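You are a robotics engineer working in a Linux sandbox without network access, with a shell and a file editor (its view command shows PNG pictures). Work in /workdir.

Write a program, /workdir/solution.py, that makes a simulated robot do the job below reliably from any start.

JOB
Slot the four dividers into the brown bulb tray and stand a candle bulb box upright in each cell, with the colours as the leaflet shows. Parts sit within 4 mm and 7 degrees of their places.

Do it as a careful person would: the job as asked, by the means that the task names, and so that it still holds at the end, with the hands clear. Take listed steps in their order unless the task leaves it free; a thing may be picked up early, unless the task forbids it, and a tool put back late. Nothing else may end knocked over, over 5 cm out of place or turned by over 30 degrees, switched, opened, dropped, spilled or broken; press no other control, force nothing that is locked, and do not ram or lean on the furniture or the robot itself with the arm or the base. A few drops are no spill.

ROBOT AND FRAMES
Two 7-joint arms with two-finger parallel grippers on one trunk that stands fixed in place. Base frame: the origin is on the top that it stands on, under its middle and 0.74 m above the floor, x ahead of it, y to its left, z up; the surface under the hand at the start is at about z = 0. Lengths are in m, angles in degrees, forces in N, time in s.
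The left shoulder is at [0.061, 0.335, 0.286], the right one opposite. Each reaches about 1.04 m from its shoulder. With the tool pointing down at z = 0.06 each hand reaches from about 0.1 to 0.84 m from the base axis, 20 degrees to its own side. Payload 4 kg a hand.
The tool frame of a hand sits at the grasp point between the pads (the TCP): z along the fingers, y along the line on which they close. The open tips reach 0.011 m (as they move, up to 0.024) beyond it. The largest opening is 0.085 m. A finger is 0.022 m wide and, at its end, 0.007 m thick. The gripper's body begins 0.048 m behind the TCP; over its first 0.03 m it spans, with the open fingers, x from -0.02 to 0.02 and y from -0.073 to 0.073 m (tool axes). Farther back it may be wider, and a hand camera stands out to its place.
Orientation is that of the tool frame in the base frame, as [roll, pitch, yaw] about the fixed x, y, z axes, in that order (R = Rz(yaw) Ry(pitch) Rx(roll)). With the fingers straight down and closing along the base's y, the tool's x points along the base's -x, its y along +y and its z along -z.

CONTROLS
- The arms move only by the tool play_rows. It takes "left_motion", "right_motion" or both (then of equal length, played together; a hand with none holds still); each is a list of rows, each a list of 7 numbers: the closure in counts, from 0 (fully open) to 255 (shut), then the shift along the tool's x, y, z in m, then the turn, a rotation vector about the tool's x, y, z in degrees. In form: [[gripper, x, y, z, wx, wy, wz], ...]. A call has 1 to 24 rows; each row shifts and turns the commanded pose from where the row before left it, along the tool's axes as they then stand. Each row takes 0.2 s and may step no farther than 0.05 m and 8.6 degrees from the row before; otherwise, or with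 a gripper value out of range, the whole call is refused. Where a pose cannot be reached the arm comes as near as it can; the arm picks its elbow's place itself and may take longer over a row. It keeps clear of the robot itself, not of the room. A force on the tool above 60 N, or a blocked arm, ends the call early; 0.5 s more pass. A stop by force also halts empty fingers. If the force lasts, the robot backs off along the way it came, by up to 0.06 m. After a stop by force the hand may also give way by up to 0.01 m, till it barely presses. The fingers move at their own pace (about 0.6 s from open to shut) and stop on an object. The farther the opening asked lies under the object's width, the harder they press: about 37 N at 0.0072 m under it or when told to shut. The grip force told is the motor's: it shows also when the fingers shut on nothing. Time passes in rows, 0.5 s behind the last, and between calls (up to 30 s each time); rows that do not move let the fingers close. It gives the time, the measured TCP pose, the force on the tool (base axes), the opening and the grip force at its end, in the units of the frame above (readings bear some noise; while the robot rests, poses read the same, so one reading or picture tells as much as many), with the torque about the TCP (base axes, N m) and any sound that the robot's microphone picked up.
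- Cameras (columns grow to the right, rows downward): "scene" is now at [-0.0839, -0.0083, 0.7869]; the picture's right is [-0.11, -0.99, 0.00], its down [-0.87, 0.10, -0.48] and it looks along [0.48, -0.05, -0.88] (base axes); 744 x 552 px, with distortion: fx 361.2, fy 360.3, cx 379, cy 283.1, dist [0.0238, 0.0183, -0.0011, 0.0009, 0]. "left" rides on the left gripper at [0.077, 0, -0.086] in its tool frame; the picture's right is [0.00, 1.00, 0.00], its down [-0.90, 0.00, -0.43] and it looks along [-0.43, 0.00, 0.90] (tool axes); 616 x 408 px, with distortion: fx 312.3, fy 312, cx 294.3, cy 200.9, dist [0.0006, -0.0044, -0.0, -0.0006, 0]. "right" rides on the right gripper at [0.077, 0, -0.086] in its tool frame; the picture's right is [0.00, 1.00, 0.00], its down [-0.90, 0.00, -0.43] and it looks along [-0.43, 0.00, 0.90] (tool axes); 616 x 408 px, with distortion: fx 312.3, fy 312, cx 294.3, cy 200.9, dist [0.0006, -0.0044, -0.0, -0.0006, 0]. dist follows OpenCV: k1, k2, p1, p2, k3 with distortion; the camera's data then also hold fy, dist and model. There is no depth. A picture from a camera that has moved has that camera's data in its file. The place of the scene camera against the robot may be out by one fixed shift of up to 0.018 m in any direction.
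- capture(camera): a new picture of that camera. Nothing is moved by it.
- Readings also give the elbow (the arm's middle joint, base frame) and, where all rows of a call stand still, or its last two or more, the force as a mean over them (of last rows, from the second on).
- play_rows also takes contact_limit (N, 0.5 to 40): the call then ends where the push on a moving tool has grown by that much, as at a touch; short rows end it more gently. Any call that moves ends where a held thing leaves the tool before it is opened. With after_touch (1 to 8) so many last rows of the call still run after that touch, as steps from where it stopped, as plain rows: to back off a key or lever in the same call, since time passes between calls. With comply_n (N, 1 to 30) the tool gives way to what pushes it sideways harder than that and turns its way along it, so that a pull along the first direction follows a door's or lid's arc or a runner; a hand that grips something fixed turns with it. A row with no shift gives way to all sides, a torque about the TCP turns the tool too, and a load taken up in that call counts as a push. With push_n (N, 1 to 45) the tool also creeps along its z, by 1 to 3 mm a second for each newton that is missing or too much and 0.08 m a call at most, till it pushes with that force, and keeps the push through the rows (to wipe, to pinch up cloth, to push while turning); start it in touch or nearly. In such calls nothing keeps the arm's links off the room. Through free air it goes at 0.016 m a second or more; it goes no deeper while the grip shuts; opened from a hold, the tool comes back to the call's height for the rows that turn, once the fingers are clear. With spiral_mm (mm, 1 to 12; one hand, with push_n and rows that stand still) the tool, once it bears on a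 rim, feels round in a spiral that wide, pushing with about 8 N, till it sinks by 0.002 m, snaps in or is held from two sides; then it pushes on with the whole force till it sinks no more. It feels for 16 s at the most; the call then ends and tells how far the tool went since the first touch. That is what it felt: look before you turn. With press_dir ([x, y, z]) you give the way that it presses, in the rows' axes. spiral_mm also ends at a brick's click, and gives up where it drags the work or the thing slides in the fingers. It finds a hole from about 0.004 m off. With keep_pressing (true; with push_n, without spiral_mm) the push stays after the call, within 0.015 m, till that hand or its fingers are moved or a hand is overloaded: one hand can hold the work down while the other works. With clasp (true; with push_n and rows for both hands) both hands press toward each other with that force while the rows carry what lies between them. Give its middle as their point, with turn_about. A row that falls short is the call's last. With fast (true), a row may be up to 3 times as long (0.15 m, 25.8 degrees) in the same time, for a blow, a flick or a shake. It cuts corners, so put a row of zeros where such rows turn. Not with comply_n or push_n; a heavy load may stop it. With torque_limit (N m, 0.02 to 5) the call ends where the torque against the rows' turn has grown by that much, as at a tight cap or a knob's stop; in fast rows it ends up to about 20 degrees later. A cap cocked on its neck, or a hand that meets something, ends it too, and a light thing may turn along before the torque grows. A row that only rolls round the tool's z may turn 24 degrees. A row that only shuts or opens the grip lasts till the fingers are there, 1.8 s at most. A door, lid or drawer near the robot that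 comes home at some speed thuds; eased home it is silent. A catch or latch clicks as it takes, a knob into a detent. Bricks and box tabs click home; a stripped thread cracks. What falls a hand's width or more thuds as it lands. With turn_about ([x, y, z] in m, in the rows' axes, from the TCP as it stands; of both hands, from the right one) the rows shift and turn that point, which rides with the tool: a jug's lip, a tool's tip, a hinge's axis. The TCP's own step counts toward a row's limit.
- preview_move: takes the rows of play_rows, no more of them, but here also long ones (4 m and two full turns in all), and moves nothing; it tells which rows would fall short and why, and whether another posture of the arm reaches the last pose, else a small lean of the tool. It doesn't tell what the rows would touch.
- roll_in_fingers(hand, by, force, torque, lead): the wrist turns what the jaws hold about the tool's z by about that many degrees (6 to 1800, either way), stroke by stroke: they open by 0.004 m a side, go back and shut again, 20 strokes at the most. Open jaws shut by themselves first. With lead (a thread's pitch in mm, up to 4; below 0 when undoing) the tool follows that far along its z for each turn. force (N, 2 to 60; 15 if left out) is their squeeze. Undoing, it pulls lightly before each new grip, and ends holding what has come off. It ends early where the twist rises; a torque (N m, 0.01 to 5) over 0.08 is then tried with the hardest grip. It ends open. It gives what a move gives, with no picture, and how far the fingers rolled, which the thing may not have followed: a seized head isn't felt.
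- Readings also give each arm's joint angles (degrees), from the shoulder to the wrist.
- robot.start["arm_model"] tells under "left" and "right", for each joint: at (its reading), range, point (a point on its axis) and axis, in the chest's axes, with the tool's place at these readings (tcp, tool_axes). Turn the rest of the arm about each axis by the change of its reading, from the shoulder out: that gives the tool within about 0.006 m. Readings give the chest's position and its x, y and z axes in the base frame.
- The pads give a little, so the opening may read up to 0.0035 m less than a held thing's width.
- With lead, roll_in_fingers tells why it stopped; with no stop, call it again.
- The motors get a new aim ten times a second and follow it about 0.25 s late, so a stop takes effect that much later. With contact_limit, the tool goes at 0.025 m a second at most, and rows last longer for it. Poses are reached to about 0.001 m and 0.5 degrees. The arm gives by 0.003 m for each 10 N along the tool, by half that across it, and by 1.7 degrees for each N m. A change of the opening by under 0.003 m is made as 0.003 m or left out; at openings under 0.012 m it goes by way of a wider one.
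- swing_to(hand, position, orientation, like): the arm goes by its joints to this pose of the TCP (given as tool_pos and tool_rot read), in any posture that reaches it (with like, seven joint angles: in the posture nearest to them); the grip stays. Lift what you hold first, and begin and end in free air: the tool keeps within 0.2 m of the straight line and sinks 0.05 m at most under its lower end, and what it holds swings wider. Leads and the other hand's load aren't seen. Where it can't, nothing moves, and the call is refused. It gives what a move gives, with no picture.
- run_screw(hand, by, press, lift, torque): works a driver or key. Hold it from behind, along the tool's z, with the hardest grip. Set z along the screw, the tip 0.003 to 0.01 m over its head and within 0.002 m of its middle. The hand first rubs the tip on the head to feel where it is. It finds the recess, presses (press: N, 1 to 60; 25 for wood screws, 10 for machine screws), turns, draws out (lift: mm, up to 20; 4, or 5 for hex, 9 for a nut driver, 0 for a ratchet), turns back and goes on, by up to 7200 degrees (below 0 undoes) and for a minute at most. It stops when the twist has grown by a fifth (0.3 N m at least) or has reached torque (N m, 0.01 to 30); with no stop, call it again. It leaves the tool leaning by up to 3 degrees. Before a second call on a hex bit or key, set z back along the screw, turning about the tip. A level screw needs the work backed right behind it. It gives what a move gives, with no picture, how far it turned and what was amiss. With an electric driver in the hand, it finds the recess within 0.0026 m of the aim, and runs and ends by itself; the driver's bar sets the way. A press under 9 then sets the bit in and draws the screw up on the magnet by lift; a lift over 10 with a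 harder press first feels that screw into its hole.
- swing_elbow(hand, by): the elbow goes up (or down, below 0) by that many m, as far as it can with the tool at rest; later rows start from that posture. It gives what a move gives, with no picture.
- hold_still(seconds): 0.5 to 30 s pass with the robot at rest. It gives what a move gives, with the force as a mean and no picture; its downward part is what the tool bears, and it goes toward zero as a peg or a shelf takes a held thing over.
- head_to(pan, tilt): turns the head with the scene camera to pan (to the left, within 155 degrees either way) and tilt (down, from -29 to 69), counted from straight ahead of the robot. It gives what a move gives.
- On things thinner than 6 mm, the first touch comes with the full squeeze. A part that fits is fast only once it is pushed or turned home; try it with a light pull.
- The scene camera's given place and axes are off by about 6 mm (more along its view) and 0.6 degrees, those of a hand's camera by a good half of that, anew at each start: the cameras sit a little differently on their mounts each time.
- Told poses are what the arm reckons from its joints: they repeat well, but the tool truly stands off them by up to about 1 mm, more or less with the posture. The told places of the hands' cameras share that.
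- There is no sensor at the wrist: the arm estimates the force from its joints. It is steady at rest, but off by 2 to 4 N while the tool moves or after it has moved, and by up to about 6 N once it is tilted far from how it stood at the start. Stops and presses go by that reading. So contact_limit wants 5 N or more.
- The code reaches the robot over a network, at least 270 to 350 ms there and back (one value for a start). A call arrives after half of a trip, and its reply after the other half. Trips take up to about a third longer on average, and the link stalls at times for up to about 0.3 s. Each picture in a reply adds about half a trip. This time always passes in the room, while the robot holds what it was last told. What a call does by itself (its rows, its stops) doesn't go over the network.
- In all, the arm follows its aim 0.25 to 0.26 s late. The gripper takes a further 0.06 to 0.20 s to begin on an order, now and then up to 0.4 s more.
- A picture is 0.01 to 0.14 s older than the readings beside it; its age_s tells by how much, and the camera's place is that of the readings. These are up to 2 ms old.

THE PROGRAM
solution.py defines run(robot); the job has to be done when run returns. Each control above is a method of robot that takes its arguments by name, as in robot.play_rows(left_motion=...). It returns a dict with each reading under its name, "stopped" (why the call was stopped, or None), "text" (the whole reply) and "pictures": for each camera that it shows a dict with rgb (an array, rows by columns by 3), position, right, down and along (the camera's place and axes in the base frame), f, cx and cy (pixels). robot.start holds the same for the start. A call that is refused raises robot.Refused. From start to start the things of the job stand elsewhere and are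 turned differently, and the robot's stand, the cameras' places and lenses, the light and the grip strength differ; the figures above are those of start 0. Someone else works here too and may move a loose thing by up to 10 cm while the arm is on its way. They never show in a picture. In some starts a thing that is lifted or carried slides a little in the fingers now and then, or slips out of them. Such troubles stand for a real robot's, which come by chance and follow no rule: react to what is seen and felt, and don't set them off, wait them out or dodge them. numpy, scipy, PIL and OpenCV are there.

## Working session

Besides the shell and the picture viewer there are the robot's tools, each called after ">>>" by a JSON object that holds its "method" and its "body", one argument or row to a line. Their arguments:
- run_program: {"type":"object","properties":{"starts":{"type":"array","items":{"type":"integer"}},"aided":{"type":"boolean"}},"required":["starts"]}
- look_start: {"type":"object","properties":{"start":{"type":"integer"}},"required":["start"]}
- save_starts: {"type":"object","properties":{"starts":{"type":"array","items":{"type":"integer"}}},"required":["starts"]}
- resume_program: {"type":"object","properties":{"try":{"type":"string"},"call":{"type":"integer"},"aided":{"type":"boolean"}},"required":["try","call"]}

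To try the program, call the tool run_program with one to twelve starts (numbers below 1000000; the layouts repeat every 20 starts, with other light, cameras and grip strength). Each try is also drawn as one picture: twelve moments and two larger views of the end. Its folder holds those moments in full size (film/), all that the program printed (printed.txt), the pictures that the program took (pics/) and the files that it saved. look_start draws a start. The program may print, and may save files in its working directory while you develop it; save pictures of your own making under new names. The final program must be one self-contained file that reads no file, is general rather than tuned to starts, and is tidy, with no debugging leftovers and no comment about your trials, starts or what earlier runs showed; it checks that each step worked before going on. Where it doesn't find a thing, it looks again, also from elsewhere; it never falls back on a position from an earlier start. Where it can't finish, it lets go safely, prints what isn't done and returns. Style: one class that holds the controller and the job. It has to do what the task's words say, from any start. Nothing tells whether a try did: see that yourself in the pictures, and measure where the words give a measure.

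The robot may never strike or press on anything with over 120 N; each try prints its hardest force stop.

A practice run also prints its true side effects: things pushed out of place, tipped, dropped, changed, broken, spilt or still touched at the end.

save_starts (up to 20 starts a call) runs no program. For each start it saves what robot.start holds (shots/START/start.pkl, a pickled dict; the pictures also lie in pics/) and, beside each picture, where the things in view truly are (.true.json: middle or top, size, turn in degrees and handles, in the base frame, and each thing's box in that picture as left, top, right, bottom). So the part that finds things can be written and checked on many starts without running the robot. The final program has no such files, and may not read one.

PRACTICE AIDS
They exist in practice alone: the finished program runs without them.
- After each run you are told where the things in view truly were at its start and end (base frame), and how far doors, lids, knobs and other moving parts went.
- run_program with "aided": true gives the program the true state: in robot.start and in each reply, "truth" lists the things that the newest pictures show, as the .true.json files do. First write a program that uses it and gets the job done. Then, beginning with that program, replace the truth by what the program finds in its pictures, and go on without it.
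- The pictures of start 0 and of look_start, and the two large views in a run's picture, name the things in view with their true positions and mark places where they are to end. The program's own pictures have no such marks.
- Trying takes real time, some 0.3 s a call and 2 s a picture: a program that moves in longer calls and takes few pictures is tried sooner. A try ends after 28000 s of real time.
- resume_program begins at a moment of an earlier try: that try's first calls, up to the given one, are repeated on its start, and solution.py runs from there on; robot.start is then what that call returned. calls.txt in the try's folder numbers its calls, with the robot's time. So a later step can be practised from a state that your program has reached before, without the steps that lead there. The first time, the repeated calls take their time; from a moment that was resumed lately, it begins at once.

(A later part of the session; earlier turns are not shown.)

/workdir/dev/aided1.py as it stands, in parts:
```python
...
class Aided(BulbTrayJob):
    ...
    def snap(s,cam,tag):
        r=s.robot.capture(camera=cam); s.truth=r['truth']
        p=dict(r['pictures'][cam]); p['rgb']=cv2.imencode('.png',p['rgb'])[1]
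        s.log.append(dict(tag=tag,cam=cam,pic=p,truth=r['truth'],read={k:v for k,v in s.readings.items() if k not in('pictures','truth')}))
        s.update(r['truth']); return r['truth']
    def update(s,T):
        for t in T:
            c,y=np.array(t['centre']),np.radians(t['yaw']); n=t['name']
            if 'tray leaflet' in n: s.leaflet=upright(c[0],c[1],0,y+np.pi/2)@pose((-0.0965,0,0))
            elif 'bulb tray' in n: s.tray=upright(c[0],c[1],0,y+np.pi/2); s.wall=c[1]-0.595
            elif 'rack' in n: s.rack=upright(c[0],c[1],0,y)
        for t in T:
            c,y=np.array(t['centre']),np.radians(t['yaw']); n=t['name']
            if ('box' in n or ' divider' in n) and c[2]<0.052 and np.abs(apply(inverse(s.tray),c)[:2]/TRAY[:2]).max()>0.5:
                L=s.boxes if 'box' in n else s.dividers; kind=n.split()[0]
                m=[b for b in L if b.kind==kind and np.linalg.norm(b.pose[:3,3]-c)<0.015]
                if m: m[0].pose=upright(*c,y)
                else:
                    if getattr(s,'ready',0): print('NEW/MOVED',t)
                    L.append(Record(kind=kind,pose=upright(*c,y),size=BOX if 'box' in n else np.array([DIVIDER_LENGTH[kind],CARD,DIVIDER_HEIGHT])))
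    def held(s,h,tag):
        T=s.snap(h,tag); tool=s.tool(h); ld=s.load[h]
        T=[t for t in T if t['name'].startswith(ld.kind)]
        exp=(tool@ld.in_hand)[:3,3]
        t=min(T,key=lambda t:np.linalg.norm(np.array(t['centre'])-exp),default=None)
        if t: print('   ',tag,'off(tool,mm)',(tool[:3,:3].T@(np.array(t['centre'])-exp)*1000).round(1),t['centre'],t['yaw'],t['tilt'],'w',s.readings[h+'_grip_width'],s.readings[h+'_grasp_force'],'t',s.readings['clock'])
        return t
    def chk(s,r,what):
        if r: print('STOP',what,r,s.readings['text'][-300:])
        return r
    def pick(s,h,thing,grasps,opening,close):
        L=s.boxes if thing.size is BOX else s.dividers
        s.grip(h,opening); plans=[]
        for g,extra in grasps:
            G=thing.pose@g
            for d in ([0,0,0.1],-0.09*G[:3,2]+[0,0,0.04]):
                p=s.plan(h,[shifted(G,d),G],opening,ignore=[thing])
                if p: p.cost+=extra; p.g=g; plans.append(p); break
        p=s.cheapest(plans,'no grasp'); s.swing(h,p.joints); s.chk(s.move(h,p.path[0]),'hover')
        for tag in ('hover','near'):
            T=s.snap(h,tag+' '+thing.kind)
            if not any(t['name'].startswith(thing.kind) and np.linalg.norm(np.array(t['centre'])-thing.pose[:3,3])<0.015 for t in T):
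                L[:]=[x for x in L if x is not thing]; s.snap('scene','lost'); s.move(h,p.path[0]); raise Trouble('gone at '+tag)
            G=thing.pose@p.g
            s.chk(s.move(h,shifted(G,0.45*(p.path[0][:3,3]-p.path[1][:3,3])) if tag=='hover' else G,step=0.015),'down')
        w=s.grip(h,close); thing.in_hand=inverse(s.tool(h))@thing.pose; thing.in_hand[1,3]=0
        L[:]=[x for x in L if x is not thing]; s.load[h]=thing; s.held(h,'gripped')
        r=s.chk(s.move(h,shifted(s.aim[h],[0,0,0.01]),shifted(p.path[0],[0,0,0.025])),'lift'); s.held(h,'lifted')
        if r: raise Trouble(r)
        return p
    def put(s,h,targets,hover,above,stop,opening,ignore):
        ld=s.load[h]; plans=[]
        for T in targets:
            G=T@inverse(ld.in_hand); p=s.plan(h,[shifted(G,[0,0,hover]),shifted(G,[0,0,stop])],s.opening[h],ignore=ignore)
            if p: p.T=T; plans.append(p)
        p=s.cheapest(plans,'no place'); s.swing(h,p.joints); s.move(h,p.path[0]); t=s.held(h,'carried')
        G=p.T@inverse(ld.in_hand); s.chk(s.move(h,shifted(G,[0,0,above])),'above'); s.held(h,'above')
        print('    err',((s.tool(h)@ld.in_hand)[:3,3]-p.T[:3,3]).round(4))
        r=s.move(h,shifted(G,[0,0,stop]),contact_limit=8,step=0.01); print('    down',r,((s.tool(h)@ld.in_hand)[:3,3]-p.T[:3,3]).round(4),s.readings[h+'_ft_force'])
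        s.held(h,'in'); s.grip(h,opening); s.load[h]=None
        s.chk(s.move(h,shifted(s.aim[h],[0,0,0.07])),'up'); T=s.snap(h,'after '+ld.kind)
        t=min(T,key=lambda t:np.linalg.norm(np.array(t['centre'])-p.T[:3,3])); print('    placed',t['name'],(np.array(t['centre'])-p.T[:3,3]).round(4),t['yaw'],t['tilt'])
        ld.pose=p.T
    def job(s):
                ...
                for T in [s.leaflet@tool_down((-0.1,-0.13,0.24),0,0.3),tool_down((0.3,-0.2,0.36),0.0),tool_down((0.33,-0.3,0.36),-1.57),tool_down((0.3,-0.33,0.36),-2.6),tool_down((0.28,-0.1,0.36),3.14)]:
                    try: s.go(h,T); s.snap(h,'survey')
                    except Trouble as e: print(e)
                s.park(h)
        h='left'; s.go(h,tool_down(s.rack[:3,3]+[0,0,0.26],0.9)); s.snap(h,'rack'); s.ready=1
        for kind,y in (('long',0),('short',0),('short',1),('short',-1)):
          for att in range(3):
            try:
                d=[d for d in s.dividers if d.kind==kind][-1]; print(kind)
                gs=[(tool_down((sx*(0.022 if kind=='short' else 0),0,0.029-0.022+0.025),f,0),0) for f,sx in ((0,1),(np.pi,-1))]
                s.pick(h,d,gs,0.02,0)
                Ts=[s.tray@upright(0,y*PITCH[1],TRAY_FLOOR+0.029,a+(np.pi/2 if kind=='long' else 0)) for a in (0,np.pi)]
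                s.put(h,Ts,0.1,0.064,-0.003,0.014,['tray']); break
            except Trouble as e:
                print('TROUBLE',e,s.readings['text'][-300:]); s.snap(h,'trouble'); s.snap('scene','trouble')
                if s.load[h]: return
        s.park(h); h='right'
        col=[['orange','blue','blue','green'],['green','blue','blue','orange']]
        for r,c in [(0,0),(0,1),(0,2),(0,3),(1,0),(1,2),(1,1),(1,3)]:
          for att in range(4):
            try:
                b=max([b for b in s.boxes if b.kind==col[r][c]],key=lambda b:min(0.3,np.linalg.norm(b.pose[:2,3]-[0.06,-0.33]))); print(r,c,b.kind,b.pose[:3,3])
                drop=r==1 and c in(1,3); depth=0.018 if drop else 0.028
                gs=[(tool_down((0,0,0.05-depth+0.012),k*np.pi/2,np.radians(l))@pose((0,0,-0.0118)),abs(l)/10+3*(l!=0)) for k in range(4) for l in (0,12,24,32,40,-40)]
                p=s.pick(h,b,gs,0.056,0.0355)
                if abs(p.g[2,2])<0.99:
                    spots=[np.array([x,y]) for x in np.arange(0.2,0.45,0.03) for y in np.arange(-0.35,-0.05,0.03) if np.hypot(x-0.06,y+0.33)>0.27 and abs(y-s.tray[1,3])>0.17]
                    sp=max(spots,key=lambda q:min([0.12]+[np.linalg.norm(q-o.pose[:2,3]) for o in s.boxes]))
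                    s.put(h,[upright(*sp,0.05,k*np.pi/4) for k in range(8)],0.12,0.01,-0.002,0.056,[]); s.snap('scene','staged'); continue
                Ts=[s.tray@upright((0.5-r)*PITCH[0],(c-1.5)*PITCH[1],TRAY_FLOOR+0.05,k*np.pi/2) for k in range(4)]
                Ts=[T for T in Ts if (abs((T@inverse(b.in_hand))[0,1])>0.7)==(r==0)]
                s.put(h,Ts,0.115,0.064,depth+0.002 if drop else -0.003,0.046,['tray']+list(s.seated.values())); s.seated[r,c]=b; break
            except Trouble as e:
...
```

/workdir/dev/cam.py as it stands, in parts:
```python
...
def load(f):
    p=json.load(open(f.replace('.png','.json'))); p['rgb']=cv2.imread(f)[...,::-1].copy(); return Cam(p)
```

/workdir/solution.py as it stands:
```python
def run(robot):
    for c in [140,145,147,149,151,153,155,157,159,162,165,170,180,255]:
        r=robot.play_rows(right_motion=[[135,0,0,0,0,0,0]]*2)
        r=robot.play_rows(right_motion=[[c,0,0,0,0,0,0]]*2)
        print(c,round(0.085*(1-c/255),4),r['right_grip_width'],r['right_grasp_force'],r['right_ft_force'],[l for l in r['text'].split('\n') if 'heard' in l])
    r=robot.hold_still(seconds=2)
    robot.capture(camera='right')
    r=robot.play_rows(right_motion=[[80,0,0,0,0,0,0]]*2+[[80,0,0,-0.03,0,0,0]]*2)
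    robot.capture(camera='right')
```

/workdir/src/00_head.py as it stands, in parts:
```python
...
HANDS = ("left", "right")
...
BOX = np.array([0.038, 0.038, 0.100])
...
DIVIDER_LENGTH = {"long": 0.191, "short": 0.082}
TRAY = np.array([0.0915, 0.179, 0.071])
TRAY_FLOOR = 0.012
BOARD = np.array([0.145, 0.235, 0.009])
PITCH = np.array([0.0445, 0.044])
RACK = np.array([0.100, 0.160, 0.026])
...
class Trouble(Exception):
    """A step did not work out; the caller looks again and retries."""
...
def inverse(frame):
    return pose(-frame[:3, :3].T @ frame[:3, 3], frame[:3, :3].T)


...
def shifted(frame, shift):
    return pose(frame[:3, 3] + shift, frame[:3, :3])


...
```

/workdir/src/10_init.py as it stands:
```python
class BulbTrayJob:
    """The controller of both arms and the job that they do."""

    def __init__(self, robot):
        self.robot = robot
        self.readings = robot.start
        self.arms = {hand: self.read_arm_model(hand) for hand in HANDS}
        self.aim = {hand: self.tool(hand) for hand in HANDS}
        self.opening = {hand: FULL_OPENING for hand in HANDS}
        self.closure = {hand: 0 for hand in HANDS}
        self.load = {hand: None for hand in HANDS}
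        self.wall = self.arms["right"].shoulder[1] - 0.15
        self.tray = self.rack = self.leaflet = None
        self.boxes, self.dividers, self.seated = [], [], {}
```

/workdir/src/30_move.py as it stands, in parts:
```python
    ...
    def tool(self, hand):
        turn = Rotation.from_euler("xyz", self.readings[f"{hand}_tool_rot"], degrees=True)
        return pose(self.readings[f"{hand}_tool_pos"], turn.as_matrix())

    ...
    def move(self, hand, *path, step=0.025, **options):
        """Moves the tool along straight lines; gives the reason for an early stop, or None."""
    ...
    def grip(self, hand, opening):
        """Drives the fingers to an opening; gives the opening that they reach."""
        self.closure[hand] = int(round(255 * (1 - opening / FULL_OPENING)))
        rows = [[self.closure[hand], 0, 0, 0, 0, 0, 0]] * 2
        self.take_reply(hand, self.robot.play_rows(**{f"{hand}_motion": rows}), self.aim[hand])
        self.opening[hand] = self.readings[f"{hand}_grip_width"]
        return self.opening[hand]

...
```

```bash
cd /workdir; python3 - <<'E'
import re
s=open('src/00_head.py').read()
s=s.replace('TRAY = np.array([0.0915, 0.179, 0.071])','TRAY = np.array([0.091, 0.179, 0.071])').replace('TRAY_FLOOR = 0.012','TRAY_FLOOR = 0.013').replace('PITCH = np.array([0.0445, 0.044])','PITCH = np.array([0.044, 0.044])')
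open('src/00_head.py','w').write(s)
a=open('dev/aided1.py').read()
a=a.replace("""                L=s.boxes if 'box' in n else s.dividers; kind=n.split()[0]
""","""                L=s.boxes if 'box' in n else s.dividers; kind=n.split()[0]
                if any(s.load[h] is not None and np.linalg.norm((s.tool(h)@s.load[h].in_hand)[:3,3]-c)<0.02 for h in HANDS): continue
                if t['tilt']>20:
                    if tuple(c) not in s.fallen: print('FALLEN',t); s.fallen.add(tuple(c))
                    continue
""").replace("    log=[]\n","    log=[]; fallen=set()\n")
a=a.replace("print('STOP',what,r,s.readings['text'][-300:])","print('STOP',what,r,s.heard())").replace("s.readings['text'][-300:]","s.heard()")
a=a.replace("    def chk(","    def heard(s): return [l for l in s.readings['text'].split('\\n') if 'heard' in l],s.readings['clock']\n    def chk(")
a=a.replace("""        if r: raise Trouble(r)
        return p""","""        if r: raise Trouble(r)
        s.p=p; return p""")
old=a[a.index("        G=p.T@inverse(ld.in_hand); s.chk(s.move(h,shifted(G,[0,0,above]))"):a.index("        s.chk(s.move(h,shifted(s.aim[h],[0,0,0.07])),'up')")]
new='''        G=p.T@inverse(ld.in_hand); r=s.chk(s.move(h,shifted(G,[0,0,above])),'above')
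        if r: raise Trouble(r)
        for off in [(0,0),(0,0),(1.5,0),(-1.5,0),(0,1.5),(0,-1.5),(3,0),(-3,0),(4.5,0),(-4.5,0)]:
            t=s.held(h,'above'); e=np.array(t['centre'])-(s.tool(h)@ld.in_hand)[:3,3]
            e=e*(np.abs(e)>0.0009)*([2,2,1] if ld.size is BOX else 1); G2=shifted(G,-e+G[:3,:3]@np.r_[off,0]/1000)
            if np.linalg.norm(G2[:2,3]-G[:2,3])>0: s.move(h,shifted(G2,[0,0,above]))
            r=s.move(h,shifted(G2,[0,0,stop]),contact_limit=6,step=0.01); d=(s.tool(h)[:3,3]-G2[:3,3]); print('    down',off,(r or '')[:90],d.round(4),s.readings[h+'_ft_force'],s.heard())
            s.held(h,'in')
            if r and 'left the tool' in r: raise Trouble(r)
            if d[2]<stop+0.01: break
            s.move(h,shifted(s.aim[h],[0,0,0.006]))
        else: raise Trouble('blocked')
        s.grip(h,opening); s.load[h]=None; print('    release',s.heard())
'''
a=a.replace(old,new)
a=a.replace("s.pick(h,b,gs,0.056,0.0355)","s.pick(h,b,gs,0.056,0.0343)")
a=a.replace("                if s.load[h]: return\n","""                if s.load[h]:
                    if 'left the tool' not in str(e): return
                    s.load[h]=None; s.grip(h,0.05); s.move(h,shifted(s.aim[h],[0,0,0.05])); s.snap(h,'trouble')
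""")
a=a.replace("d=[d for d in s.dividers if d.kind==kind][-1]; print(kind)","""d=[d for d in s.dividers if d.kind==kind]; print(kind)
                if not d: break
                d=d[-1]""")
a=a.replace("""                b=max([b for b""","""                if not [b for b in s.boxes if b.kind==col[r][c]]: print('NO BOX',r,c); break
                b=max([b for b""")
a=a.replace("s.snap('scene','lost'); s.move(h,p.path[0]);","s.snap('scene','lost'); s.move(h,p.path[0]); s.snap(h,'lost');")
open('dev/aided2.py','w').write(a)
E
cat src/00_head.py src/10_init.py src/20_arm.py src/30_move.py dev/aided2.py > solution.py; python3 -c "import ast;ast.parse(open('solution.py').read())"
```

```text
(no output)
```

>>> {"method": "run_program", "body": {
  "starts": [1,2,3,4],
  "aided": true
}}

```text
start 1: the program ran to its end; ended at 337 s after 202 calls; force stops 0; side effects: candle is still touched; picture: runs/007_start1/film.png
truly, at the start (base frame, m): long divider middle [0.411, 0.227, 0.039], turned -100.0 degrees; short divider middle [0.293, 0.249, 0.039], turned -100.0 degrees; short divider middle [0.333, 0.242, 0.039], turned -100.0 degrees; short divider middle [0.372, 0.235, 0.039], turned -100.0 degrees; green candle bulb box middle [0.205, -0.125, 0.05], turned -84.0 degrees; blue candle bulb box middle [0.397, 0.057, 0.05], turned 75.0 degrees; blue candle bulb box middle [0.229, -0.331, 0.05], turned -25.0 degrees; orange candle bulb box middle [0.138, -0.268, 0.05], turned 45.0 degrees; orange candle bulb box middle [0.042, -0.092, 0.05], turned -54.0 degrees; blue candle bulb box middle [0.371, -0.121, 0.05], turned -103.0 degrees; blue candle bulb box middle [0.519, -0.24, 0.05], turned -177.0 degrees; green candle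 bulb box middle [0.34, -0.267, 0.05], turned -6.0 degrees; bulb tray leaflet middle [0.559, 0.054, 0.133], turned -92.0 degrees; divider rack middle [0.352, 0.238, 0.013], turned -100.0 degrees; brown bulb tray middle [0.29, 0.045, 0.04], turned -90.0 degrees
truly, at the end (base frame, m): long divider middle [0.291, 0.045, 0.042], turned -90.0 degrees; short divider middle [0.291, 0.002, 0.042], turned -179.0 degrees; short divider middle [0.292, 0.088, 0.042], turned 180.0 degrees; short divider middle [0.292, 0.045, 0.042], turned 179.0 degrees; green candle bulb box middle [0.205, -0.125, 0.05], turned -84.0 degrees; blue candle bulb box middle [0.397, 0.057, 0.05], turned 75.0 degrees; blue candle bulb box middle [0.229, -0.331, 0.05], turned -25.0 degrees; orange candle bulb box middle [0.138, -0.268, 0.05], turned 45.0 degrees; orange candle bulb box middle [0.312, -0.014, 0.096], turned -74.0 degrees; blue candle bulb box middle [0.371, -0.121, 0.05], turned -103.0 degrees; blue candle bulb box middle [0.519, -0.24, 0.05], turned -177.0 degrees; green candle bulb box middle [0.34, -0.267, 0.05], turned -6.0 degrees; brown bulb tray middle [0.291, 0.044, 0.04], turned -90.0 degrees; bulb tray leaflet middle [0.559, 0.054, 0.133], turned -92.0 degrees; divider rack middle [0.352, 0.238, 0.013], turned -100.0 degrees; black thumb nut middle [0.307, 0.531, 0.008], turned -90.0 degrees
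 off(tool,mm) [ 6.8 -0.2 -6.3] [0.312, -0.018, 0.121] -90.0 23 w 0.0376 5.2 t 292.4
    down (-1.5, 0) stopped in row 4 (right hand): the force on the tool changed by as much as was asked; the  [0.0003 0.0008 0.0396] [1.2, 1.0, -1.1] ([], 296.5)
    in off(tool,mm) [  8.9   0.4 -10.7] [0.312, -0.014, 0.107] -90.0 36 w 0.0376 5.9 t 296.5
    above off(tool,mm) [  9.   -0.2 -11. ] [0.312, -0.015, 0.113] -90.0 35 w 0.0376 5.6 t 298.2
    down (0, 1.5) stopped in row 2 (right hand): the force on the tool changed by as much as was asked; the  [0.0001 0.0001 0.0587] [-0.1, 1.5, -2.0] ([], 301.4)
    in off(tool,mm) [  9.    0.5 -12.3] [0.31, -0.012, 0.123] -89.0 37 w 0.0376 5.5 t 301.4
    above off(tool,mm) [  9.7   0.2 -11.9] [0.31, -0.014, 0.129] -89.0 37 w 0.0376 5.7 t 303.2
    down (0, -1.5) stopped in row 6 (right hand): the force on the tool changed by as much as was asked; the  [0.     0.0005 0.0203] [1.0, 1.4, -2.4] ([], 307.9)
    in off(tool,mm) [  4.    0.6 -29.6] [0.313, -0.005, 0.101] -89.0 55 w 0.0376 5.6 t 307.9
    above off(tool,mm) [  4.6   0.1 -28.8] [0.313, -0.007, 0.106] -89.0 56 w 0.0376 5.6 t 309.8
    down (3, 0) stopped in row 5 (right hand): the force on the tool changed by as much as was asked; the  [-0.0011 -0.0018  0.0247] [0.8, 1.1, -3.2] ([], 314.4)
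    in off(tool,mm) [  0.4  -0.1 -34.1] [0.311, -0.017, 0.093] -74.0 89 w 0.0376 5.2 t 314.4
    above off(tool,mm) [  0.9   0.2 -33.6] [0.311, -0.017, 0.099] -76.0 89 w 0.0376 5.3 t 316.1
    down (-3, 0) stopped in row 5 (right hand): the force on the tool changed by as much as was asked; the  [0.0007 0.0008 0.0264] [1.2, -0.2, -3.2] ([], 320.7)
    in off(tool,mm) [  0.8  -0.1 -36.2] [0.313, -0.018, 0.092] -74.0 89 w 0.0376 5.3 t 320.7
    above off(tool,mm) [  0.7   0.7 -35.9] [0.312, -0.018, 0.098] -76.0 89 w 0.0376 6.1 t 322.4
    down (4.5, 0) stopped in row 6 (right hand): the force on the tool changed by as much as was asked; the  [-0.     -0.0006  0.0228] [0.3, 0.4, -3.8] ([], 327.4)
    in off(tool,mm) [  0.9  -0.1 -42.1] [0.314, -0.027, 0.092] -80.0 89 w 0.0376 5.0 t 327.4
    above off(tool,mm) [  1.6   0.6 -41.9] [0.313, -0.028, 0.098] -81.0 89 w 0.0376 5.5 t 329.1
    down (-4.5, 0) stopped in row 5 (right hand): the force on the tool changed by as much as was asked; the  [-0.0002 -0.0008  0.0267] [-1.8, -1.7, -1.9] ([], 333.7)
    in off(tool,mm) [  1.2  -0.1 -42.2] [0.312, -0.015, 0.09] -77.0 90 w 0.0376 5.4 t 333.7
TROUBLE blocked ([], 335.6)
real 230.83688068389893

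start 2: the program ran to its end; ended at 650 s after 410 calls; force stops 0; side effects: none; picture: runs/007_start2/film.png
truly, at the start (base frame, m): long divider middle [0.313, 0.149, 0.039], turned -75.0 degrees; short divider middle [0.197, 0.118, 0.039], turned -75.0 degrees; short divider middle [0.236, 0.128, 0.039], turned -75.0 degrees; short divider middle [0.274, 0.138, 0.039], turned -75.0 degrees; green candle bulb box middle [0.315, -0.373, 0.05], turned -21.0 degrees; blue candle bulb box middle [0.086, -0.216, 0.05], turned -22.0 degrees; blue candle bulb box middle [0.277, -0.273, 0.05], turned 77.0 degrees; orange candle bulb box middle [0.503, -0.342, 0.05], turned 168.0 degrees; orange candle bulb box middle [0.142, -0.41, 0.05], turned -165.0 degrees; blue candle bulb box middle [0.343, -0.307, 0.05], turned 167.0 degrees; blue candle bulb box middle [0.441, -0.55, 0.05], turned -14.0 degrees; green candle bulb box middle [0.154, -0.161, 0.05], turned -109.0 degrees; bulb tray leaflet middle [0.511, -0.028, 0.133], turned -95.0 degrees; brown bulb tray middle [0.29, -0.105, 0.04], turned -90.0 degrees; divider rack middle [0.255, 0.133, 0.013], turned -75.0 degrees
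truly, at the end (base frame, m): long divider middle [0.291, -0.105, 0.042], turned -90.0 degrees; short divider middle [0.291, -0.149, 0.042], turned -179.0 degrees; short divider middle [0.29, -0.061, 0.042], turned 0.0 degrees; short divider middle [0.29, -0.104, 0.042], turned -180.0 degrees; green candle bulb box middle [0.312, -0.039, 0.063], turned 0.0 degrees; blue candle bulb box middle [0.27, -0.128, 0.063], turned 2.0 degrees; blue candle bulb box middle [0.268, -0.083, 0.063], turned 180.0 degrees; orange candle bulb box middle [0.312, -0.171, 0.063], turned -180.0 degrees; orange candle bulb box middle [0.27, -0.041, 0.063], turned -90.0 degrees; blue candle bulb box middle [0.312, -0.083, 0.063], turned -180.0 degrees; blue candle bulb box middle [0.312, -0.126, 0.063], turned 90.0 degrees; green candle bulb box middle [0.268, -0.171, 0.063], turned -180.0 degrees; black thumb nut middle [0.307, 0.381, 0.008], turned -90.0 degrees; blue tape roll middle [0.212, 0.385, 0.024], turned -90.0 degrees; black thumb nut middle [0.307, 0.448, 0.008], turned -90.0 degrees; grip shell middle [0.415, 0.374, 0.009], turned 0.0 degrees
l,mm) [-1.1  0.1 -1. ] [0.265, -0.127, 0.126] 0.0 2 w 0.0372 10.4 t 555.8
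    down (1.5, 0)  [ 0.0002 -0.0003  0.02  ] [-0.6, 1.0, 0.2] ([], 559.9)
    in off(tool,mm) [-0.8 -0.3 -1. ] [0.271, -0.127, 0.083] 0.0 2 w 0.0372 9.7 t 559.9
    release ([], 561.9)
    placed blue candle bulb box [ 0.002 -0.001  0.   ] 2.0 0
1 3 orange [ 0.142 -0.41   0.05 ]
    gripped off(tool,mm) [ 0.  0. -0.] [0.142, -0.41, 0.05] -165.0 0 w 0.0375 8.5 t 580.6
    lifted off(tool,mm) [-0.8  0.5  0.8] [0.141, -0.409, 0.175] -165.0 0 w 0.0375 7.6 t 583.1
    carried off(tool,mm) [-0.4  0.2 -0.1] [0.35, -0.35, 0.171] -135.0 0 w 0.0375 8.4 t 587.2
    above off(tool,mm) [-0.9 -0.1 -0. ] [0.349, -0.349, 0.06] -135.0 0 w 0.0375 7.9 t 589.7
    down (0, 0)  [-0.0002  0.     -0.0002] [-0.8, 1.4, 5.5] ([], 592.0)
    in off(tool,mm) [-1.  -0.1  0.3] [0.349, -0.349, 0.05] -135.0 0 w 0.0375 9.9 t 592.0
    release ([], 594.5)
NEW/MOVED {'name': 'orange candle bulb box', 'centre': [0.349, -0.349, 0.05], 'size': [0.038, 0.038, 0.1], 'yaw': -135.0, 'tilt': 0, 'foot_top_z': [0.0, 0.1]}
    placed orange candle bulb box [-0.001  0.001  0.   ] -135.0 0
1 3 orange [ 0.349 -0.349  0.05 ]
    gripped off(tool,mm) [ 0.7 -0.2  0. ] [0.349, -0.35, 0.05] -135.0 0 w 0.0372 10.2 t 607.4
    lifted off(tool,mm) [ 0.4 -0.  -0.3] [0.349, -0.35, 0.176] -135.0 0 w 0.0372 10.3 t 610.0
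    carried off(tool,mm) [ 0.8  0.1 -0.3] [0.269, -0.039, 0.178] -90.0 0 w 0.0372 9.7 t 617.7
    above off(tool,mm) [ 0.8 -0.3 -0.8] [0.269, -0.039, 0.127] -90.0 0 w 0.0372 9.4 t 619.6
    down (0, 0) stopped in row 2 (right hand): the force on the tool changed by as much as was asked; the  [0.0006 0.0001 0.0574] [0.3, -0.3, 0.0] ([], 621.6)
    in off(tool,mm) [ 0.3 -0.9 -0.6] [0.269, -0.038, 0.121] -90.0 0 w 0.0372 10.1 t 621.6
    above off(tool,mm) [ 0.6 -0.3  0. ] [0.269, -0.039, 0.127] -90.0 0 w 0.0372 9.9 t 623.2
    down (0, 0) stopped in row 2 (right hand): the force on the tool changed by as much as was asked; the  [-0.0003  0.0005  0.0568] [-0.8, 1.9, 0.4] ([], 625.2)
    in off(tool,mm) [ 0.2 -0.5 -1.2] [0.268, -0.038, 0.121] -90.0 1 w 0.0372 9.8 t 625.2
    above off(tool,mm) [ 0.5 -1.  -0.5] [0.268, -0.038, 0.127] -90.0 1 w 0.0372 10.0 t 626.8
    down (1.5, 0)  [-0.0001 -0.0005  0.0207] [0.2, 1.1, 0.2] ([], 630.9)
    in off(tool,mm) [ 0.5 -0.6 -0.3] [0.27, -0.041, 0.084] -90.0 0 w 0.0372 10.4 t 630.9
    release ([], 632.9)
    placed orange candle bulb box [ 0.002 -0.002  0.   ] -90.0 0
real 428.5463318824768

start 3: the program ran to its end; ended at 603 s after 359 calls; force stops 0; side effects: none; picture: runs/007_start3/film.png
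truly, at the start (base frame, m): long divider middle [0.353, 0.133, 0.039], turned -74.0 degrees; short divider middle [0.238, 0.101, 0.039], turned -74.0 degrees; short divider middle [0.276, 0.112, 0.039], turned -74.0 degrees; short divider middle [0.315, 0.122, 0.039], turned -74.0 degrees; green candle bulb box middle [0.262, -0.434, 0.05], turned -112.0 degrees; blue candle bulb box middle [0.498, -0.466, 0.05], turned -145.0 degrees; blue candle bulb box middle [0.244, -0.506, 0.05], turned -96.0 degrees; orange candle bulb box middle [0.38, -0.439, 0.05], turned -129.0 degrees; orange candle bulb box middle [0.372, -0.352, 0.05], turned -54.0 degrees; blue candle bulb box middle [0.39, -0.569, 0.05], turned 0.0 degrees; blue candle bulb box middle [0.229, -0.236, 0.05], turned 105.0 degrees; green candle bulb box middle [0.448, -0.381, 0.05], turned 176.0 degrees; bulb tray leaflet middle [0.579, -0.038, 0.133], turned -91.0 degrees; brown bulb tray middle [0.34, -0.105, 0.04], turned -90.0 degrees; divider rack middle [0.295, 0.117, 0.013], turned -74.0 degrees
truly, at the end (base frame, m): long divider middle [0.34, -0.105, 0.042], turned -90.0 degrees; short divider middle [0.34, -0.148, 0.042], turned -180.0 degrees; short divider middle [0.34, -0.061, 0.042], turned 0.0 degrees; short divider middle [0.34, -0.105, 0.042], turned 180.0 degrees; green candle bulb box middle [0.318, -0.171, 0.063], turned 0.0 degrees; blue candle bulb box middle [0.363, -0.127, 0.063], turned -180.0 degrees; blue candle bulb box middle [0.317, -0.083, 0.063], turned 0.0 degrees; orange candle bulb box middle [0.362, -0.17, 0.063], turned -90.0 degrees; orange candle bulb box middle [0.318, -0.039, 0.063], turned 0.0 degrees; blue candle bulb box middle [0.363, -0.084,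 0.063], turned 90.0 degrees; blue candle bulb box middle [0.319, -0.127, 0.063], turned 0.0 degrees; green candle bulb box middle [0.361, -0.039, 0.063], turned -90.0 degrees; blue tape roll middle [0.262, 0.385, 0.024], turned -90.0 degrees; black thumb nut middle [0.357, 0.381, 0.008], turned -90.0 degrees; black thumb nut middle [0.357, 0.448, 0.008], turned -90.0 degrees; tape hub middle [0.258, 0.505, 0.02], turned -90.0 degrees
0. ] [0.318, -0.083, 0.127] 0.0 0 w 0.0371 10.6 t 481.1
    down (0, 0) stopped in row 7 (right hand): the force on the tool changed by as much as was asked; the  [-0.0008 -0.0001  0.0002] [-1.1, 0.2, 1.7] ([], 485.3)
    in off(tool,mm) [ 0.2 -0.   0.2] [0.317, -0.083, 0.063] 0.0 0 w 0.0371 10.3 t 485.3
    release ([], 487.3)
    placed blue candle bulb box [-0.001 -0.     0.   ] 0.0 0
1 1 blue [ 0.229 -0.236  0.05 ]
    gripped off(tool,mm) [-0.  -0.2  0. ] [0.229, -0.236, 0.05] 105.0 0 w 0.0371 12.6 t 506.4
    lifted off(tool,mm) [ 0.1 -0.4  0.1] [0.229, -0.236, 0.175] 105.0 0 w 0.0371 12.3 t 509.0
    carried off(tool,mm) [ 0.8 -0.   0.2] [0.441, -0.291, 0.17] 45.0 0 w 0.0371 12.2 t 513.3
    above off(tool,mm) [ 0.7  0.8 -0.8] [0.44, -0.291, 0.06] 45.0 0 w 0.0371 11.7 t 515.6
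    down (0, 0)  [ 0.0005 -0.0001  0.0002] [0.8, -1.3, 5.6] ([], 518.6)
    in off(tool,mm) [ 1.2  0.5 -0. ] [0.441, -0.289, 0.05] 45.0 0 w 0.0371 12.4 t 518.6
    release ([], 520.9)
NEW/MOVED {'name': 'blue candle bulb box', 'centre': [0.441, -0.289, 0.05], 'size': [0.038, 0.038, 0.1], 'yaw': 45.0, 'tilt': 0, 'foot_top_z': [0.0, 0.1]}
    placed blue candle bulb box [0.001 0.001 0.   ] 45.0 0
1 1 blue [ 0.441 -0.289  0.05 ]
    gripped off(tool,mm) [ 0.   0.3 -0. ] [0.441, -0.289, 0.05] 45.0 0 w 0.0371 10.3 t 537.0
    lifted off(tool,mm) [0.8 0.8 0.5] [0.442, -0.289, 0.175] 45.0 0 w 0.0371 10.1 t 539.6
    carried off(tool,mm) [ 1.   0.  -0.6] [0.319, -0.127, 0.178] 0.0 0 w 0.0371 10.6 t 547.7
    above off(tool,mm) [ 0.2 -0.1 -0.1] [0.318, -0.127, 0.127] 0.0 0 w 0.0371 10.6 t 549.6
    down (0, 0)  [ 0.0002 -0.0001  0.0197] [-0.8, -0.1, 0.8] ([], 552.8)
    in off(tool,mm) [ 1.  -0.1 -0.3] [0.319, -0.127, 0.083] 0.0 0 w 0.0371 10.3 t 552.8
    release ([], 554.7)
    placed blue candle bulb box [0.001 0.    0.   ] 0.0 0
1 3 orange [ 0.372 -0.352  0.05 ]
    gripped off(tool,mm) [-0.   0.1 -0. ] [0.372, -0.352, 0.05] -54.0 0 w 0.0371 10.4 t 569.0
    lifted off(tool,mm) [-0.4  0.1  0.6] [0.372, -0.352, 0.175] -54.0 0 w 0.0371 10.1 t 571.8
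    carried off(tool,mm) [-0.   0.   0.1] [0.318, -0.039, 0.178] 0.0 0 w 0.0371 10.8 t 578.2
    above off(tool,mm) [-0.  -0.2 -0.6] [0.318, -0.039, 0.127] 0.0 0 w 0.0371 10.1 t 580.1
    down (0, 0)  [-0.0001 -0.0003  0.0195] [0.4, -0.6, 1.6] ([], 583.2)
    in off(tool,mm) [ 0.1  0.8 -0.5] [0.318, -0.04, 0.083] 0.0 0 w 0.0371 10.8 t 583.2
    release ([], 585.4)
    placed orange candle bulb box [ 0. -0.  0.] 0.0 0
real 386.5277485847473

start 4: the program ran to its end; ended at 427 s after 293 calls; force stops 0; side effects: candle is still touched; picture: runs/007_start4/film.png
truly, at the start (base frame, m): long divider middle [0.283, 0.263, 0.039], turned -87.0 degrees; short divider middle [0.163, 0.256, 0.039], turned -87.0 degrees; short divider middle [0.203, 0.259, 0.039], turned -87.0 degrees; short divider middle [0.243, 0.261, 0.039], turned -87.0 degrees; blue candle bulb box middle [0.304, -0.226, 0.05], turned -99.0 degrees; blue candle bulb box middle [0.233, -0.032, 0.05], turned -33.0 degrees; orange candle bulb box middle [0.22, -0.174, 0.05], turned 173.0 degrees; orange candle bulb box middle [0.508, -0.235, 0.05], turned -34.0 degrees; blue candle bulb box middle [0.375, -0.286, 0.05], turned 132.0 degrees; blue candle bulb box middle [0.398, -0.367, 0.05], turned -144.0 degrees; green candle bulb box middle [0.442, -0.056, 0.05], turned -84.0 degrees; bulb tray leaflet middle [0.601, 0.029, 0.133], turned -87.0 degrees; divider rack middle [0.223, 0.26, 0.013], turned -87.0 degrees; brown bulb tray middle [0.34, -0.005, 0.04], turned -90.0 degrees; grip shell middle [0.465, 0.474, 0.009], turned 0.0 degrees; black thumb nut middle [0.357, 0.481, 0.008], turned -90.0 degrees
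truly, at the end (base frame, m): long divider middle [0.341, -0.005, 0.042], turned -90.0 degrees; short divider middle [0.163, 0.256, 0.039], turned -87.0 degrees; short divider middle [0.203, 0.259, 0.039], turned -87.0 degrees; short divider middle [0.243, 0.261, 0.039], turned -87.0 degrees; green candle bulb box middle [0.314, -0.07, 0.126], turned 90.0 degrees; blue candle bulb box middle [0.304, -0.226, 0.05], turned -99.0 degrees; blue candle bulb box middle [0.362, -0.025, 0.063], turned -90.0 degrees; orange candle bulb box middle [0.22, -0.174, 0.05], turned 173.0 degrees; orange candle bulb box middle [0.363, -0.071, 0.063], turned 0.0 degrees; blue candle bulb box middle [0.363, 0.016, 0.063], turned 90.0 degrees; blue candle bulb box middle [0.398, -0.367, 0.05], turned -144.0 degrees; green candle bulb box middle [0.362, 0.058, 0.063], turned 0.0 degrees; brown bulb tray middle [0.34, -0.005, 0.04], turned -90.0 degrees; bulb tray leaflet middle [0.601, 0.029, 0.133], turned -87.0 degrees; divider rack middle [0.223, 0.26, 0.013], turned -87.0 degrees; blue tape roll middle [0.262, 0.485, 0.024], turned -90.0 degrees
1.2] [0.319, -0.071, 0.12] 90.0 2 w 0.0376 10.1 t 390.9
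    above off(tool,mm) [-0.5  0.3 -0.7] [0.319, -0.072, 0.126] 90.0 2 w 0.0376 10.5 t 392.6
    down (-1.5, 0) stopped in row 2 (right hand): the force on the tool changed by as much as was asked; the  [-0.0002 -0.0002  0.0561] [0.0, 0.7, -0.8] ([], 395.6)
    in off(tool,mm) [-0.3 -0.2 -1.9] [0.316, -0.071, 0.121] 90.0 1 w 0.0376 10.1 t 395.6
    above off(tool,mm) [-0.8  0.4 -1.5] [0.315, -0.072, 0.127] 90.0 1 w 0.0376 9.4 t 397.2
    down (0, 1.5) stopped in row 2 (right hand): the force on the tool changed by as much as was asked; the  [0.0004 0.0001 0.0578] [0.5, 0.7, -1.2] ([], 400.3)
    in off(tool,mm) [-1.4 -0.4 -1.7] [0.317, -0.072, 0.121] 90.0 1 w 0.0372 9.3 t 400.3
    above off(tool,mm) [-0.4  0.1 -1.9] [0.317, -0.073, 0.127] 90.0 1 w 0.0372 9.7 t 401.9
    down (0, -1.5) stopped in row 2 (right hand): the force on the tool changed by as much as was asked; the  [-0.0003  0.0006  0.0578] [1.7, -0.6, -0.2] ([], 405.0)
    in off(tool,mm) [-1.7  0.2 -2.1] [0.316, -0.069, 0.121] 90.0 2 w 0.0372 9.2 t 405.0
    above off(tool,mm) [-1.2  0.2 -2.7] [0.316, -0.07, 0.127] 90.0 2 w 0.0372 9.0 t 406.6
    down (3, 0) stopped in row 2 (right hand): the force on the tool changed by as much as was asked; the  [ 0.0001 -0.0007  0.058 ] [0.1, 1.0, -0.2] ([], 409.6)
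    in off(tool,mm) [-1.5 -0.4 -2.7] [0.322, -0.071, 0.121] 90.0 1 w 0.0372 9.6 t 409.6
    above off(tool,mm) [-1.1 -0.6 -2.1] [0.322, -0.071, 0.127] 90.0 1 w 0.0372 9.2 t 411.1
    down (-3, 0) stopped in row 2 (right hand): the force on the tool changed by as much as was asked; the  [0.0001 0.0002 0.0568] [-0.1, -1.1, 0.9] ([], 414.2)
    in off(tool,mm) [-1.3  0.2 -3.3] [0.316, -0.071, 0.121] 90.0 3 w 0.0372 9.3 t 414.2
    above off(tool,mm) [-1.7 -0.2 -3.3] [0.315, -0.071, 0.127] 90.0 3 w 0.0372 9.0 t 416.0
    down (4.5, 0) stopped in row 2 (right hand): the force on the tool changed by as much as was asked; the  [ 0.     -0.0006  0.0586] [-1.2, 0.7, -1.8] ([], 418.9)
    in off(tool,mm) [-1.8 -0.7 -3.7] [0.324, -0.071, 0.122] 90.0 2 w 0.0372 9.7 t 418.9
    above off(tool,mm) [-1.5 -0.1 -3.4] [0.324, -0.071, 0.128] 90.0 2 w 0.0372 9.4 t 420.5
    down (-4.5, 0) stopped in row 2 (right hand): the force on the tool changed by as much as was asked; the  [0.0002 0.0005 0.0555] [1.1, 1.9, 1.0] ([], 423.8)
    in off(tool,mm) [-1.8 -0.5 -4.9] [0.315, -0.07, 0.12] 90.0 4 w 0.0372 9.9 t 423.8
TROUBLE blocked ([], 425.4)
real 288.6440784931183
```

```bash
cd /workdir; for i in 1 4; do echo == $i; cut -c1-190 runs/007_start$i/printed.txt | sed 's/stopped in row . (.* hand): the force on the tool changed by as much as was asked; the /TOUCH/' | head -62; done
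```

```text
== 1
long
    gripped off(tool,mm) [-1.  -0.1  0. ] [0.411, 0.228, 0.039] -100.0 0 w 0.0029 16.8 t 135.7
    lifted off(tool,mm) [0.2 0.  1. ] [0.411, 0.227, 0.164] -100.0 0 w 0.0029 16.4 t 138.6
    carried off(tool,mm) [-0.2  0.2  0.1] [0.29, 0.045, 0.142] -90.0 0 w 0.0029 16.5 t 143.7
    above off(tool,mm) [-0.2  0.  -0.7] [0.29, 0.045, 0.106] -90.0 0 w 0.0029 16.9 t 145.5
    down (0, 0) TOUCHc [ 0.0003 -0.      0.0001] [1.2, -1.0, -0.5] ([], 150.0)
    in off(tool,mm) [-0.1  0.1  0.1] [0.29, 0.045, 0.042] -90.0 0 w 0.0029 16.3 t 150.0
    release ([], 152.1)
    placed long divider [0. 0. 0.] -90.0 0
short
    gripped off(tool,mm) [ 0.  -0.2  0. ] [0.372, 0.235, 0.039] -100.0 0 w 0.0029 16.1 t 166.5
    lifted off(tool,mm) [ 0.8 -0.4 -0.4] [0.372, 0.234, 0.165] -100.0 0 w 0.0029 16.2 t 169.1
    carried off(tool,mm) [ 0.2 -0.8  0.3] [0.29, 0.044, 0.142] -180.0 0 w 0.0029 16.2 t 174.2
    above off(tool,mm) [-0.2 -0.7 -0.1] [0.29, 0.044, 0.106] -180.0 0 w 0.0029 15.8 t 176.0
    down (0, 0) TOUCHc [-0.0001 -0.0001 -0.0001] [1.2, -0.5, 1.2] ([], 180.3)
    in off(tool,mm) [-0.1 -1.  -0.1] [0.29, 0.044, 0.042] 180.0 0 w 0.0029 16.3 t 180.3
    release ([], 182.4)
    placed long divider [0. 0. 0.] -90.0 0
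short
    gripped off(tool,mm) [ 0.  -0.3 -0. ] [0.332, 0.242, 0.039] -100.0 0 w 0.0029 16.5 t 197.0
    lifted off(tool,mm) [-0.1 -0.6 -0.1] [0.332, 0.242, 0.164] -100.0 0 w 0.0029 15.8 t 199.7
    carried off(tool,mm) [-0.1 -0.4 -0.1] [0.29, 0.089, 0.142] -180.0 0 w 0.0029 16.3 t 205.0
    above off(tool,mm) [-0.6 -0.9 -0.5] [0.29, 0.088, 0.106] -180.0 0 w 0.0029 16.5 t 207.0
    down (0, 0) TOUCHc [-0.0001 -0.0001 -0.0002] [0.1, 0.4, 0.2] ([], 212.5)
    in off(tool,mm) [-0.1 -0.8 -0.2] [0.29, 0.089, 0.042] -180.0 0 w 0.0029 16.8 t 212.5
    release ([], 214.6)
    placed short divider [0. 0. 0.] -180.0 0
short
    gripped off(tool,mm) [ 0.  -0.4  0. ] [0.293, 0.249, 0.039] -100.0 0 w 0.0029 16.4 t 228.9
    lifted off(tool,mm) [ 0.3 -0.7  0.8] [0.293, 0.248, 0.164] -100.0 0 w 0.0029 16.4 t 231.7
    carried off(tool,mm) [ 0.2 -0.7 -0. ] [0.29, 0.0, 0.142] -180.0 0 w 0.0029 16.2 t 236.5
    above off(tool,mm) [ 0.  -1.   1.1] [0.29, 0.0, 0.105] -180.0 0 w 0.0029 16.3 t 238.4
    down (0, 0) TOUCHc [ 0.0001 -0.0001 -0.0007] [1.1, -1.4, 1.1] ([], 244.0)
    in off(tool,mm) [ 0.2 -0.9  0.4] [0.29, 0.001, 0.042] -180.0 0 w 0.0029 16.0 t 244.0
    release ([], 246.2)
    placed short divider [ 0. -0.  0.] -180.0 0
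0 0 orange [ 0.042 -0.092  0.05 ]
    gripped off(tool,mm) [-0.   0.3 -0. ] [0.042, -0.092, 0.05] -54.0 0 w 0.0376 5.6 t 269.1
    lifted off(tool,mm) [0.4 1.  0.2] [0.041, -0.093, 0.175] -54.0 0 w 0.0376 6.5 t 271.8
    carried off(tool,mm) [-0.1  0.2  0.1] [0.312, -0.021, 0.178] -90.0 1 w 0.0376 5.7 t 276.0
    above off(tool,mm) [ 0.4  0.7 -0.2] [0.311, -0.021, 0.127] -90.0 1 w 0.0376 6.3 t 278.1
    down (0, 0) TOUCH [-0.0002  0.0013  0.0512] [-1.0, 0.8, -2.2] ([], 280.6)
    in off(tool,mm) [ 3.3 -0.2 -4.8] [0.312, -0.023, 0.119] -90.0 11 w 0.0376 4.7 t 280.6
    above off(tool,mm) [ 2.8 -0.2 -4.7] [0.312, -0.024, 0.125] -90.0 11 w 0.0376 5.2 t 282.2
    down (0, 0) TOUCH [ 0.0003 -0.0016  0.0541] [0.9, 1.6, -1.8] ([], 285.6)
    in off(tool,mm) [ 5.   0.2 -5.6] [0.312, -0.022, 0.118] -90.0 17 w 0.0376 5.0 t 285.6
    above off(tool,mm) [ 5.4 -0.2 -5.4] [0.312, -0.022, 0.124] -90.0 17 w 0.0376 5.3 t 287.2
    down (1.5, 0) TOUCH [-0.0002  0.0004  0.0506] [-1.2, 1.6, -2.8] ([], 290.8)
    in off(tool,mm) [ 6.7 -0.  -6.8] [0.312, -0.018, 0.115] -90.0 23 w 0.0376 5.3 t 290.8
    above off(tool,mm) [ 6.8 -0.2 -6.3] [0.312, -0.018, 0.121] -90.0 23 w 0.0376 5.2 t 292.4
    down (-1.5, 0) TOUCH [0.0003 0.0008 0.0396] [1.2, 1.0, -1.1] ([], 296.5)
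    in off(tool,mm) [  8.9   0.4 -10.7] [0.312, -0.014, 0.107] -90.0 36 w 0.0376 5.9 t 296.5
    above off(tool,mm) [  9.   -0.2 -11. ] [0.312, -0.015, 0.113] -90.0 35 w 0.0376 5.6 t 298.2
    down (0, 1.5) TOUCH [0.0001 0.0001 0.0587] [-0.1, 1.5, -2.0] ([], 301.4)
    in off(tool,mm) [  9.    0.5 -12.3] [0.31, -0.012, 0.123] -89.0 37 w 0.0376 5.5 t 301.4
    above off(tool,mm) [  9.7   0.2 -11.9] [0.31, -0.014, 0.129] -89.0 37 w 0.0376 5.7 t 303.2
    down (0, -1.5) TOUCH [0.     0.0005 0.0203] [1.0, 1.4, -2.4] ([], 307.9)
    in off(tool,mm) [  4.    0.6 -29.6] [0.313, -0.005, 0.101] -89.0 55 w 0.0376 5.6 t 307.9
    above off(tool,mm) [  4.6   0.1 -28.8] [0.313, -0.007, 0.106] -89.0 56 w 0.0376 5.6 t 309.8
    down (3, 0) TOUCH [-0.0011 -0.0018  0.0247] [0.8, 1.1, -3.2] ([], 314.4)
    in off(tool,mm) [  0.4  -0.1 -34.1] [0.311, -0.017, 0.093] -74.0 89 w 0.0376 5.2 t 314.4
    above off(tool,mm) [  0.9   0.2 -33.6] [0.311, -0.017, 0.099] -76.0 89 w 0.0376 5.3 t 316.1
== 4
long
    gripped off(tool,mm) [0.  0.1 0. ] [0.283, 0.263, 0.039] -87.0 0 w 0.0027 29.6 t 132.9
    lifted off(tool,mm) [-0.3  0.1  0.8] [0.283, 0.263, 0.164] -87.0 0 w 0.0027 30.3 t 135.6
    carried off(tool,mm) [-0.6 -0.3  0.1] [0.34, -0.004, 0.142] -90.0 0 w 0.0027 29.7 t 142.7
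    above off(tool,mm) [0.  0.1 0.3] [0.34, -0.005, 0.106] -90.0 0 w 0.0027 30.3 t 144.4
    down (0, 0) TOUCHc [ 0.0004 -0.0006 -0.0001] [0.0, 1.6, 1.6] ([], 148.8)
    in off(tool,mm) [-0.6  0.3 -0.1] [0.34, -0.005, 0.042] -90.0 0 w 0.0027 30.1 t 148.8
    release ([], 150.8)
    placed long divider [0. 0. 0.] -90.0 0
short
TROUBLE no grasp ([], 154.1)
short
TROUBLE no grasp ([], 156.6)
short
TROUBLE no grasp ([], 158.9)
short
TROUBLE no grasp ([], 161.1)
short
TROUBLE no grasp ([], 163.5)
short
TROUBLE no grasp ([], 165.8)
short
TROUBLE no grasp ([], 168.1)
short
TROUBLE no grasp ([], 170.4)
short
TROUBLE no grasp ([], 172.7)
0 0 orange [ 0.508 -0.235  0.05 ]
    gripped off(tool,mm) [-0.3  0.9 -0. ] [0.507, -0.234, 0.05] -34.0 1 w 0.0372 9.3 t 190.9
    lifted off(tool,mm) [-0.3 -0.4 -0.1] [0.508, -0.235, 0.175] -34.0 1 w 0.0372 9.4 t 193.5
    carried off(tool,mm) [0.1 0.3 0.2] [0.362, -0.071, 0.178] 0.0 1 w 0.0372 8.8 t 197.4
    above off(tool,mm) [-0.4 -0.3 -0.5] [0.362, -0.071, 0.127] 0.0 1 w 0.0372 8.8 t 199.5
    down (0, 0) TOUCH [ 0.0006 -0.0005 -0.0003] [-1.0, 0.2, 1.8] ([], 203.8)
    in off(tool,mm) [-0.6  0.5 -0.3] [0.362, -0.071, 0.063] 0.0 0 w 0.0372 9.0 t 203.8
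    release ([], 205.8)
    placed orange candle bulb box [-0.  0.  0.] 0.0 0
0 1 blue [ 0.233 -0.032  0.05 ]
    gripped off(tool,mm) [0.5 0.4 0. ] [0.233, -0.033, 0.05] -33.0 0 w 0.0372 8.8 t 219.8
    lifted off(tool,mm) [1.  0.4 0.7] [0.233, -0.033, 0.175] -33.0 0 w 0.0372 9.3 t 222.3
    carried off(tool,mm) [ 0.3  0.6 -0. ] [0.362, -0.027, 0.178] -90.0 0 w 0.0372 9.4 t 227.1
    above off(tool,mm) [ 0.9  0.2 -0.2] [0.362, -0.028, 0.127] -90.0 0 w 0.0372 9.3 t 229.1
    down (0, 0) TOUCH [ 0.0001 -0.0001  0.    ] [-1.1, 0.6, 1.9] ([], 234.4)
    in off(tool,mm) [0.6 1.2 0. ] [0.361, -0.026, 0.063] -90.0 0 w 0.0372 9.4 t 234.4
    release ([], 236.3)
    placed blue candle bulb box [-0.001  0.001  0.   ] -90.0 0
0 2 blue [ 0.375 -0.286  0.05 ]
    gripped off(tool,mm) [0.7 0.8 0. ] [0.375, -0.287, 0.05] 132.0 1 w 0.0372 9.8 t 252.7
    lifted off(tool,mm) [ 0.4 -0.1 -0.3] [0.375, -0.286, 0.175] 132.0 1 w 0.0372 9.2 t 255.3
    carried off(tool,mm) [0.9 0.6 0.2] [0.362, 0.016, 0.178] 90.0 1 w 0.0372 10.1 t 263.4
    above off(tool,mm) [ 0.8  1.  -0.6] [0.361, 0.016, 0.127] 90.0 1 w 0.0372 9.7 t 265.4
    down (0, 0) TOUCH [-0.0004 -0.0002 -0.0004] [0.3, 0.5, 2.2] ([], 270.8)
    in off(tool,mm) [ 0.8  0.7 -0.4] [0.363, 0.016, 0.063] 90.0 1 w 0.0372 9.6 t 270.8
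    release ([], 272.8)
    placed blue candle bulb box [ 0.001 -0.001  0.   ] 90.0 0
0 3 green [ 0.442 -0.056  0.05 ]
    gripped off(tool,mm) [ 0.1 -0.9 -0. ] [0.442, -0.055, 0.05] -84.0 1 w 0.0372 9.7 t 290.7
    lifted off(tool,mm) [ 0.3  0.  -0.2] [0.442, -0.056, 0.176] -84.0 1 w 0.0372 9.9 t 293.2
    carried off(tool,mm) [ 1.1 -0.7  0. ] [0.361, 0.062, 0.178] 0.0 1 w 0.0372 9.5 t 300.8
    above off(tool,mm) [ 0.4 -0.2 -0.1] [0.362, 0.062, 0.127] 0.0 0 w 0.0372 9.2 t 302.7
    down (0, 0) TOUCH [-0.0002 -0.0001  0.0568] [-0.9, 1.3, -0.1] ([], 304.7)
    in off(tool,mm) [ 1.  -0.6 -1.2] [0.361, 0.062, 0.121] 0.0 1 w 0.0372 10.0 t 304.7
    above off(tool,mm) [ 0.5 -1.1 -0.4] [0.361, 0.062, 0.126] 0.0 1 w 0.0372 9.5 t 306.4
```

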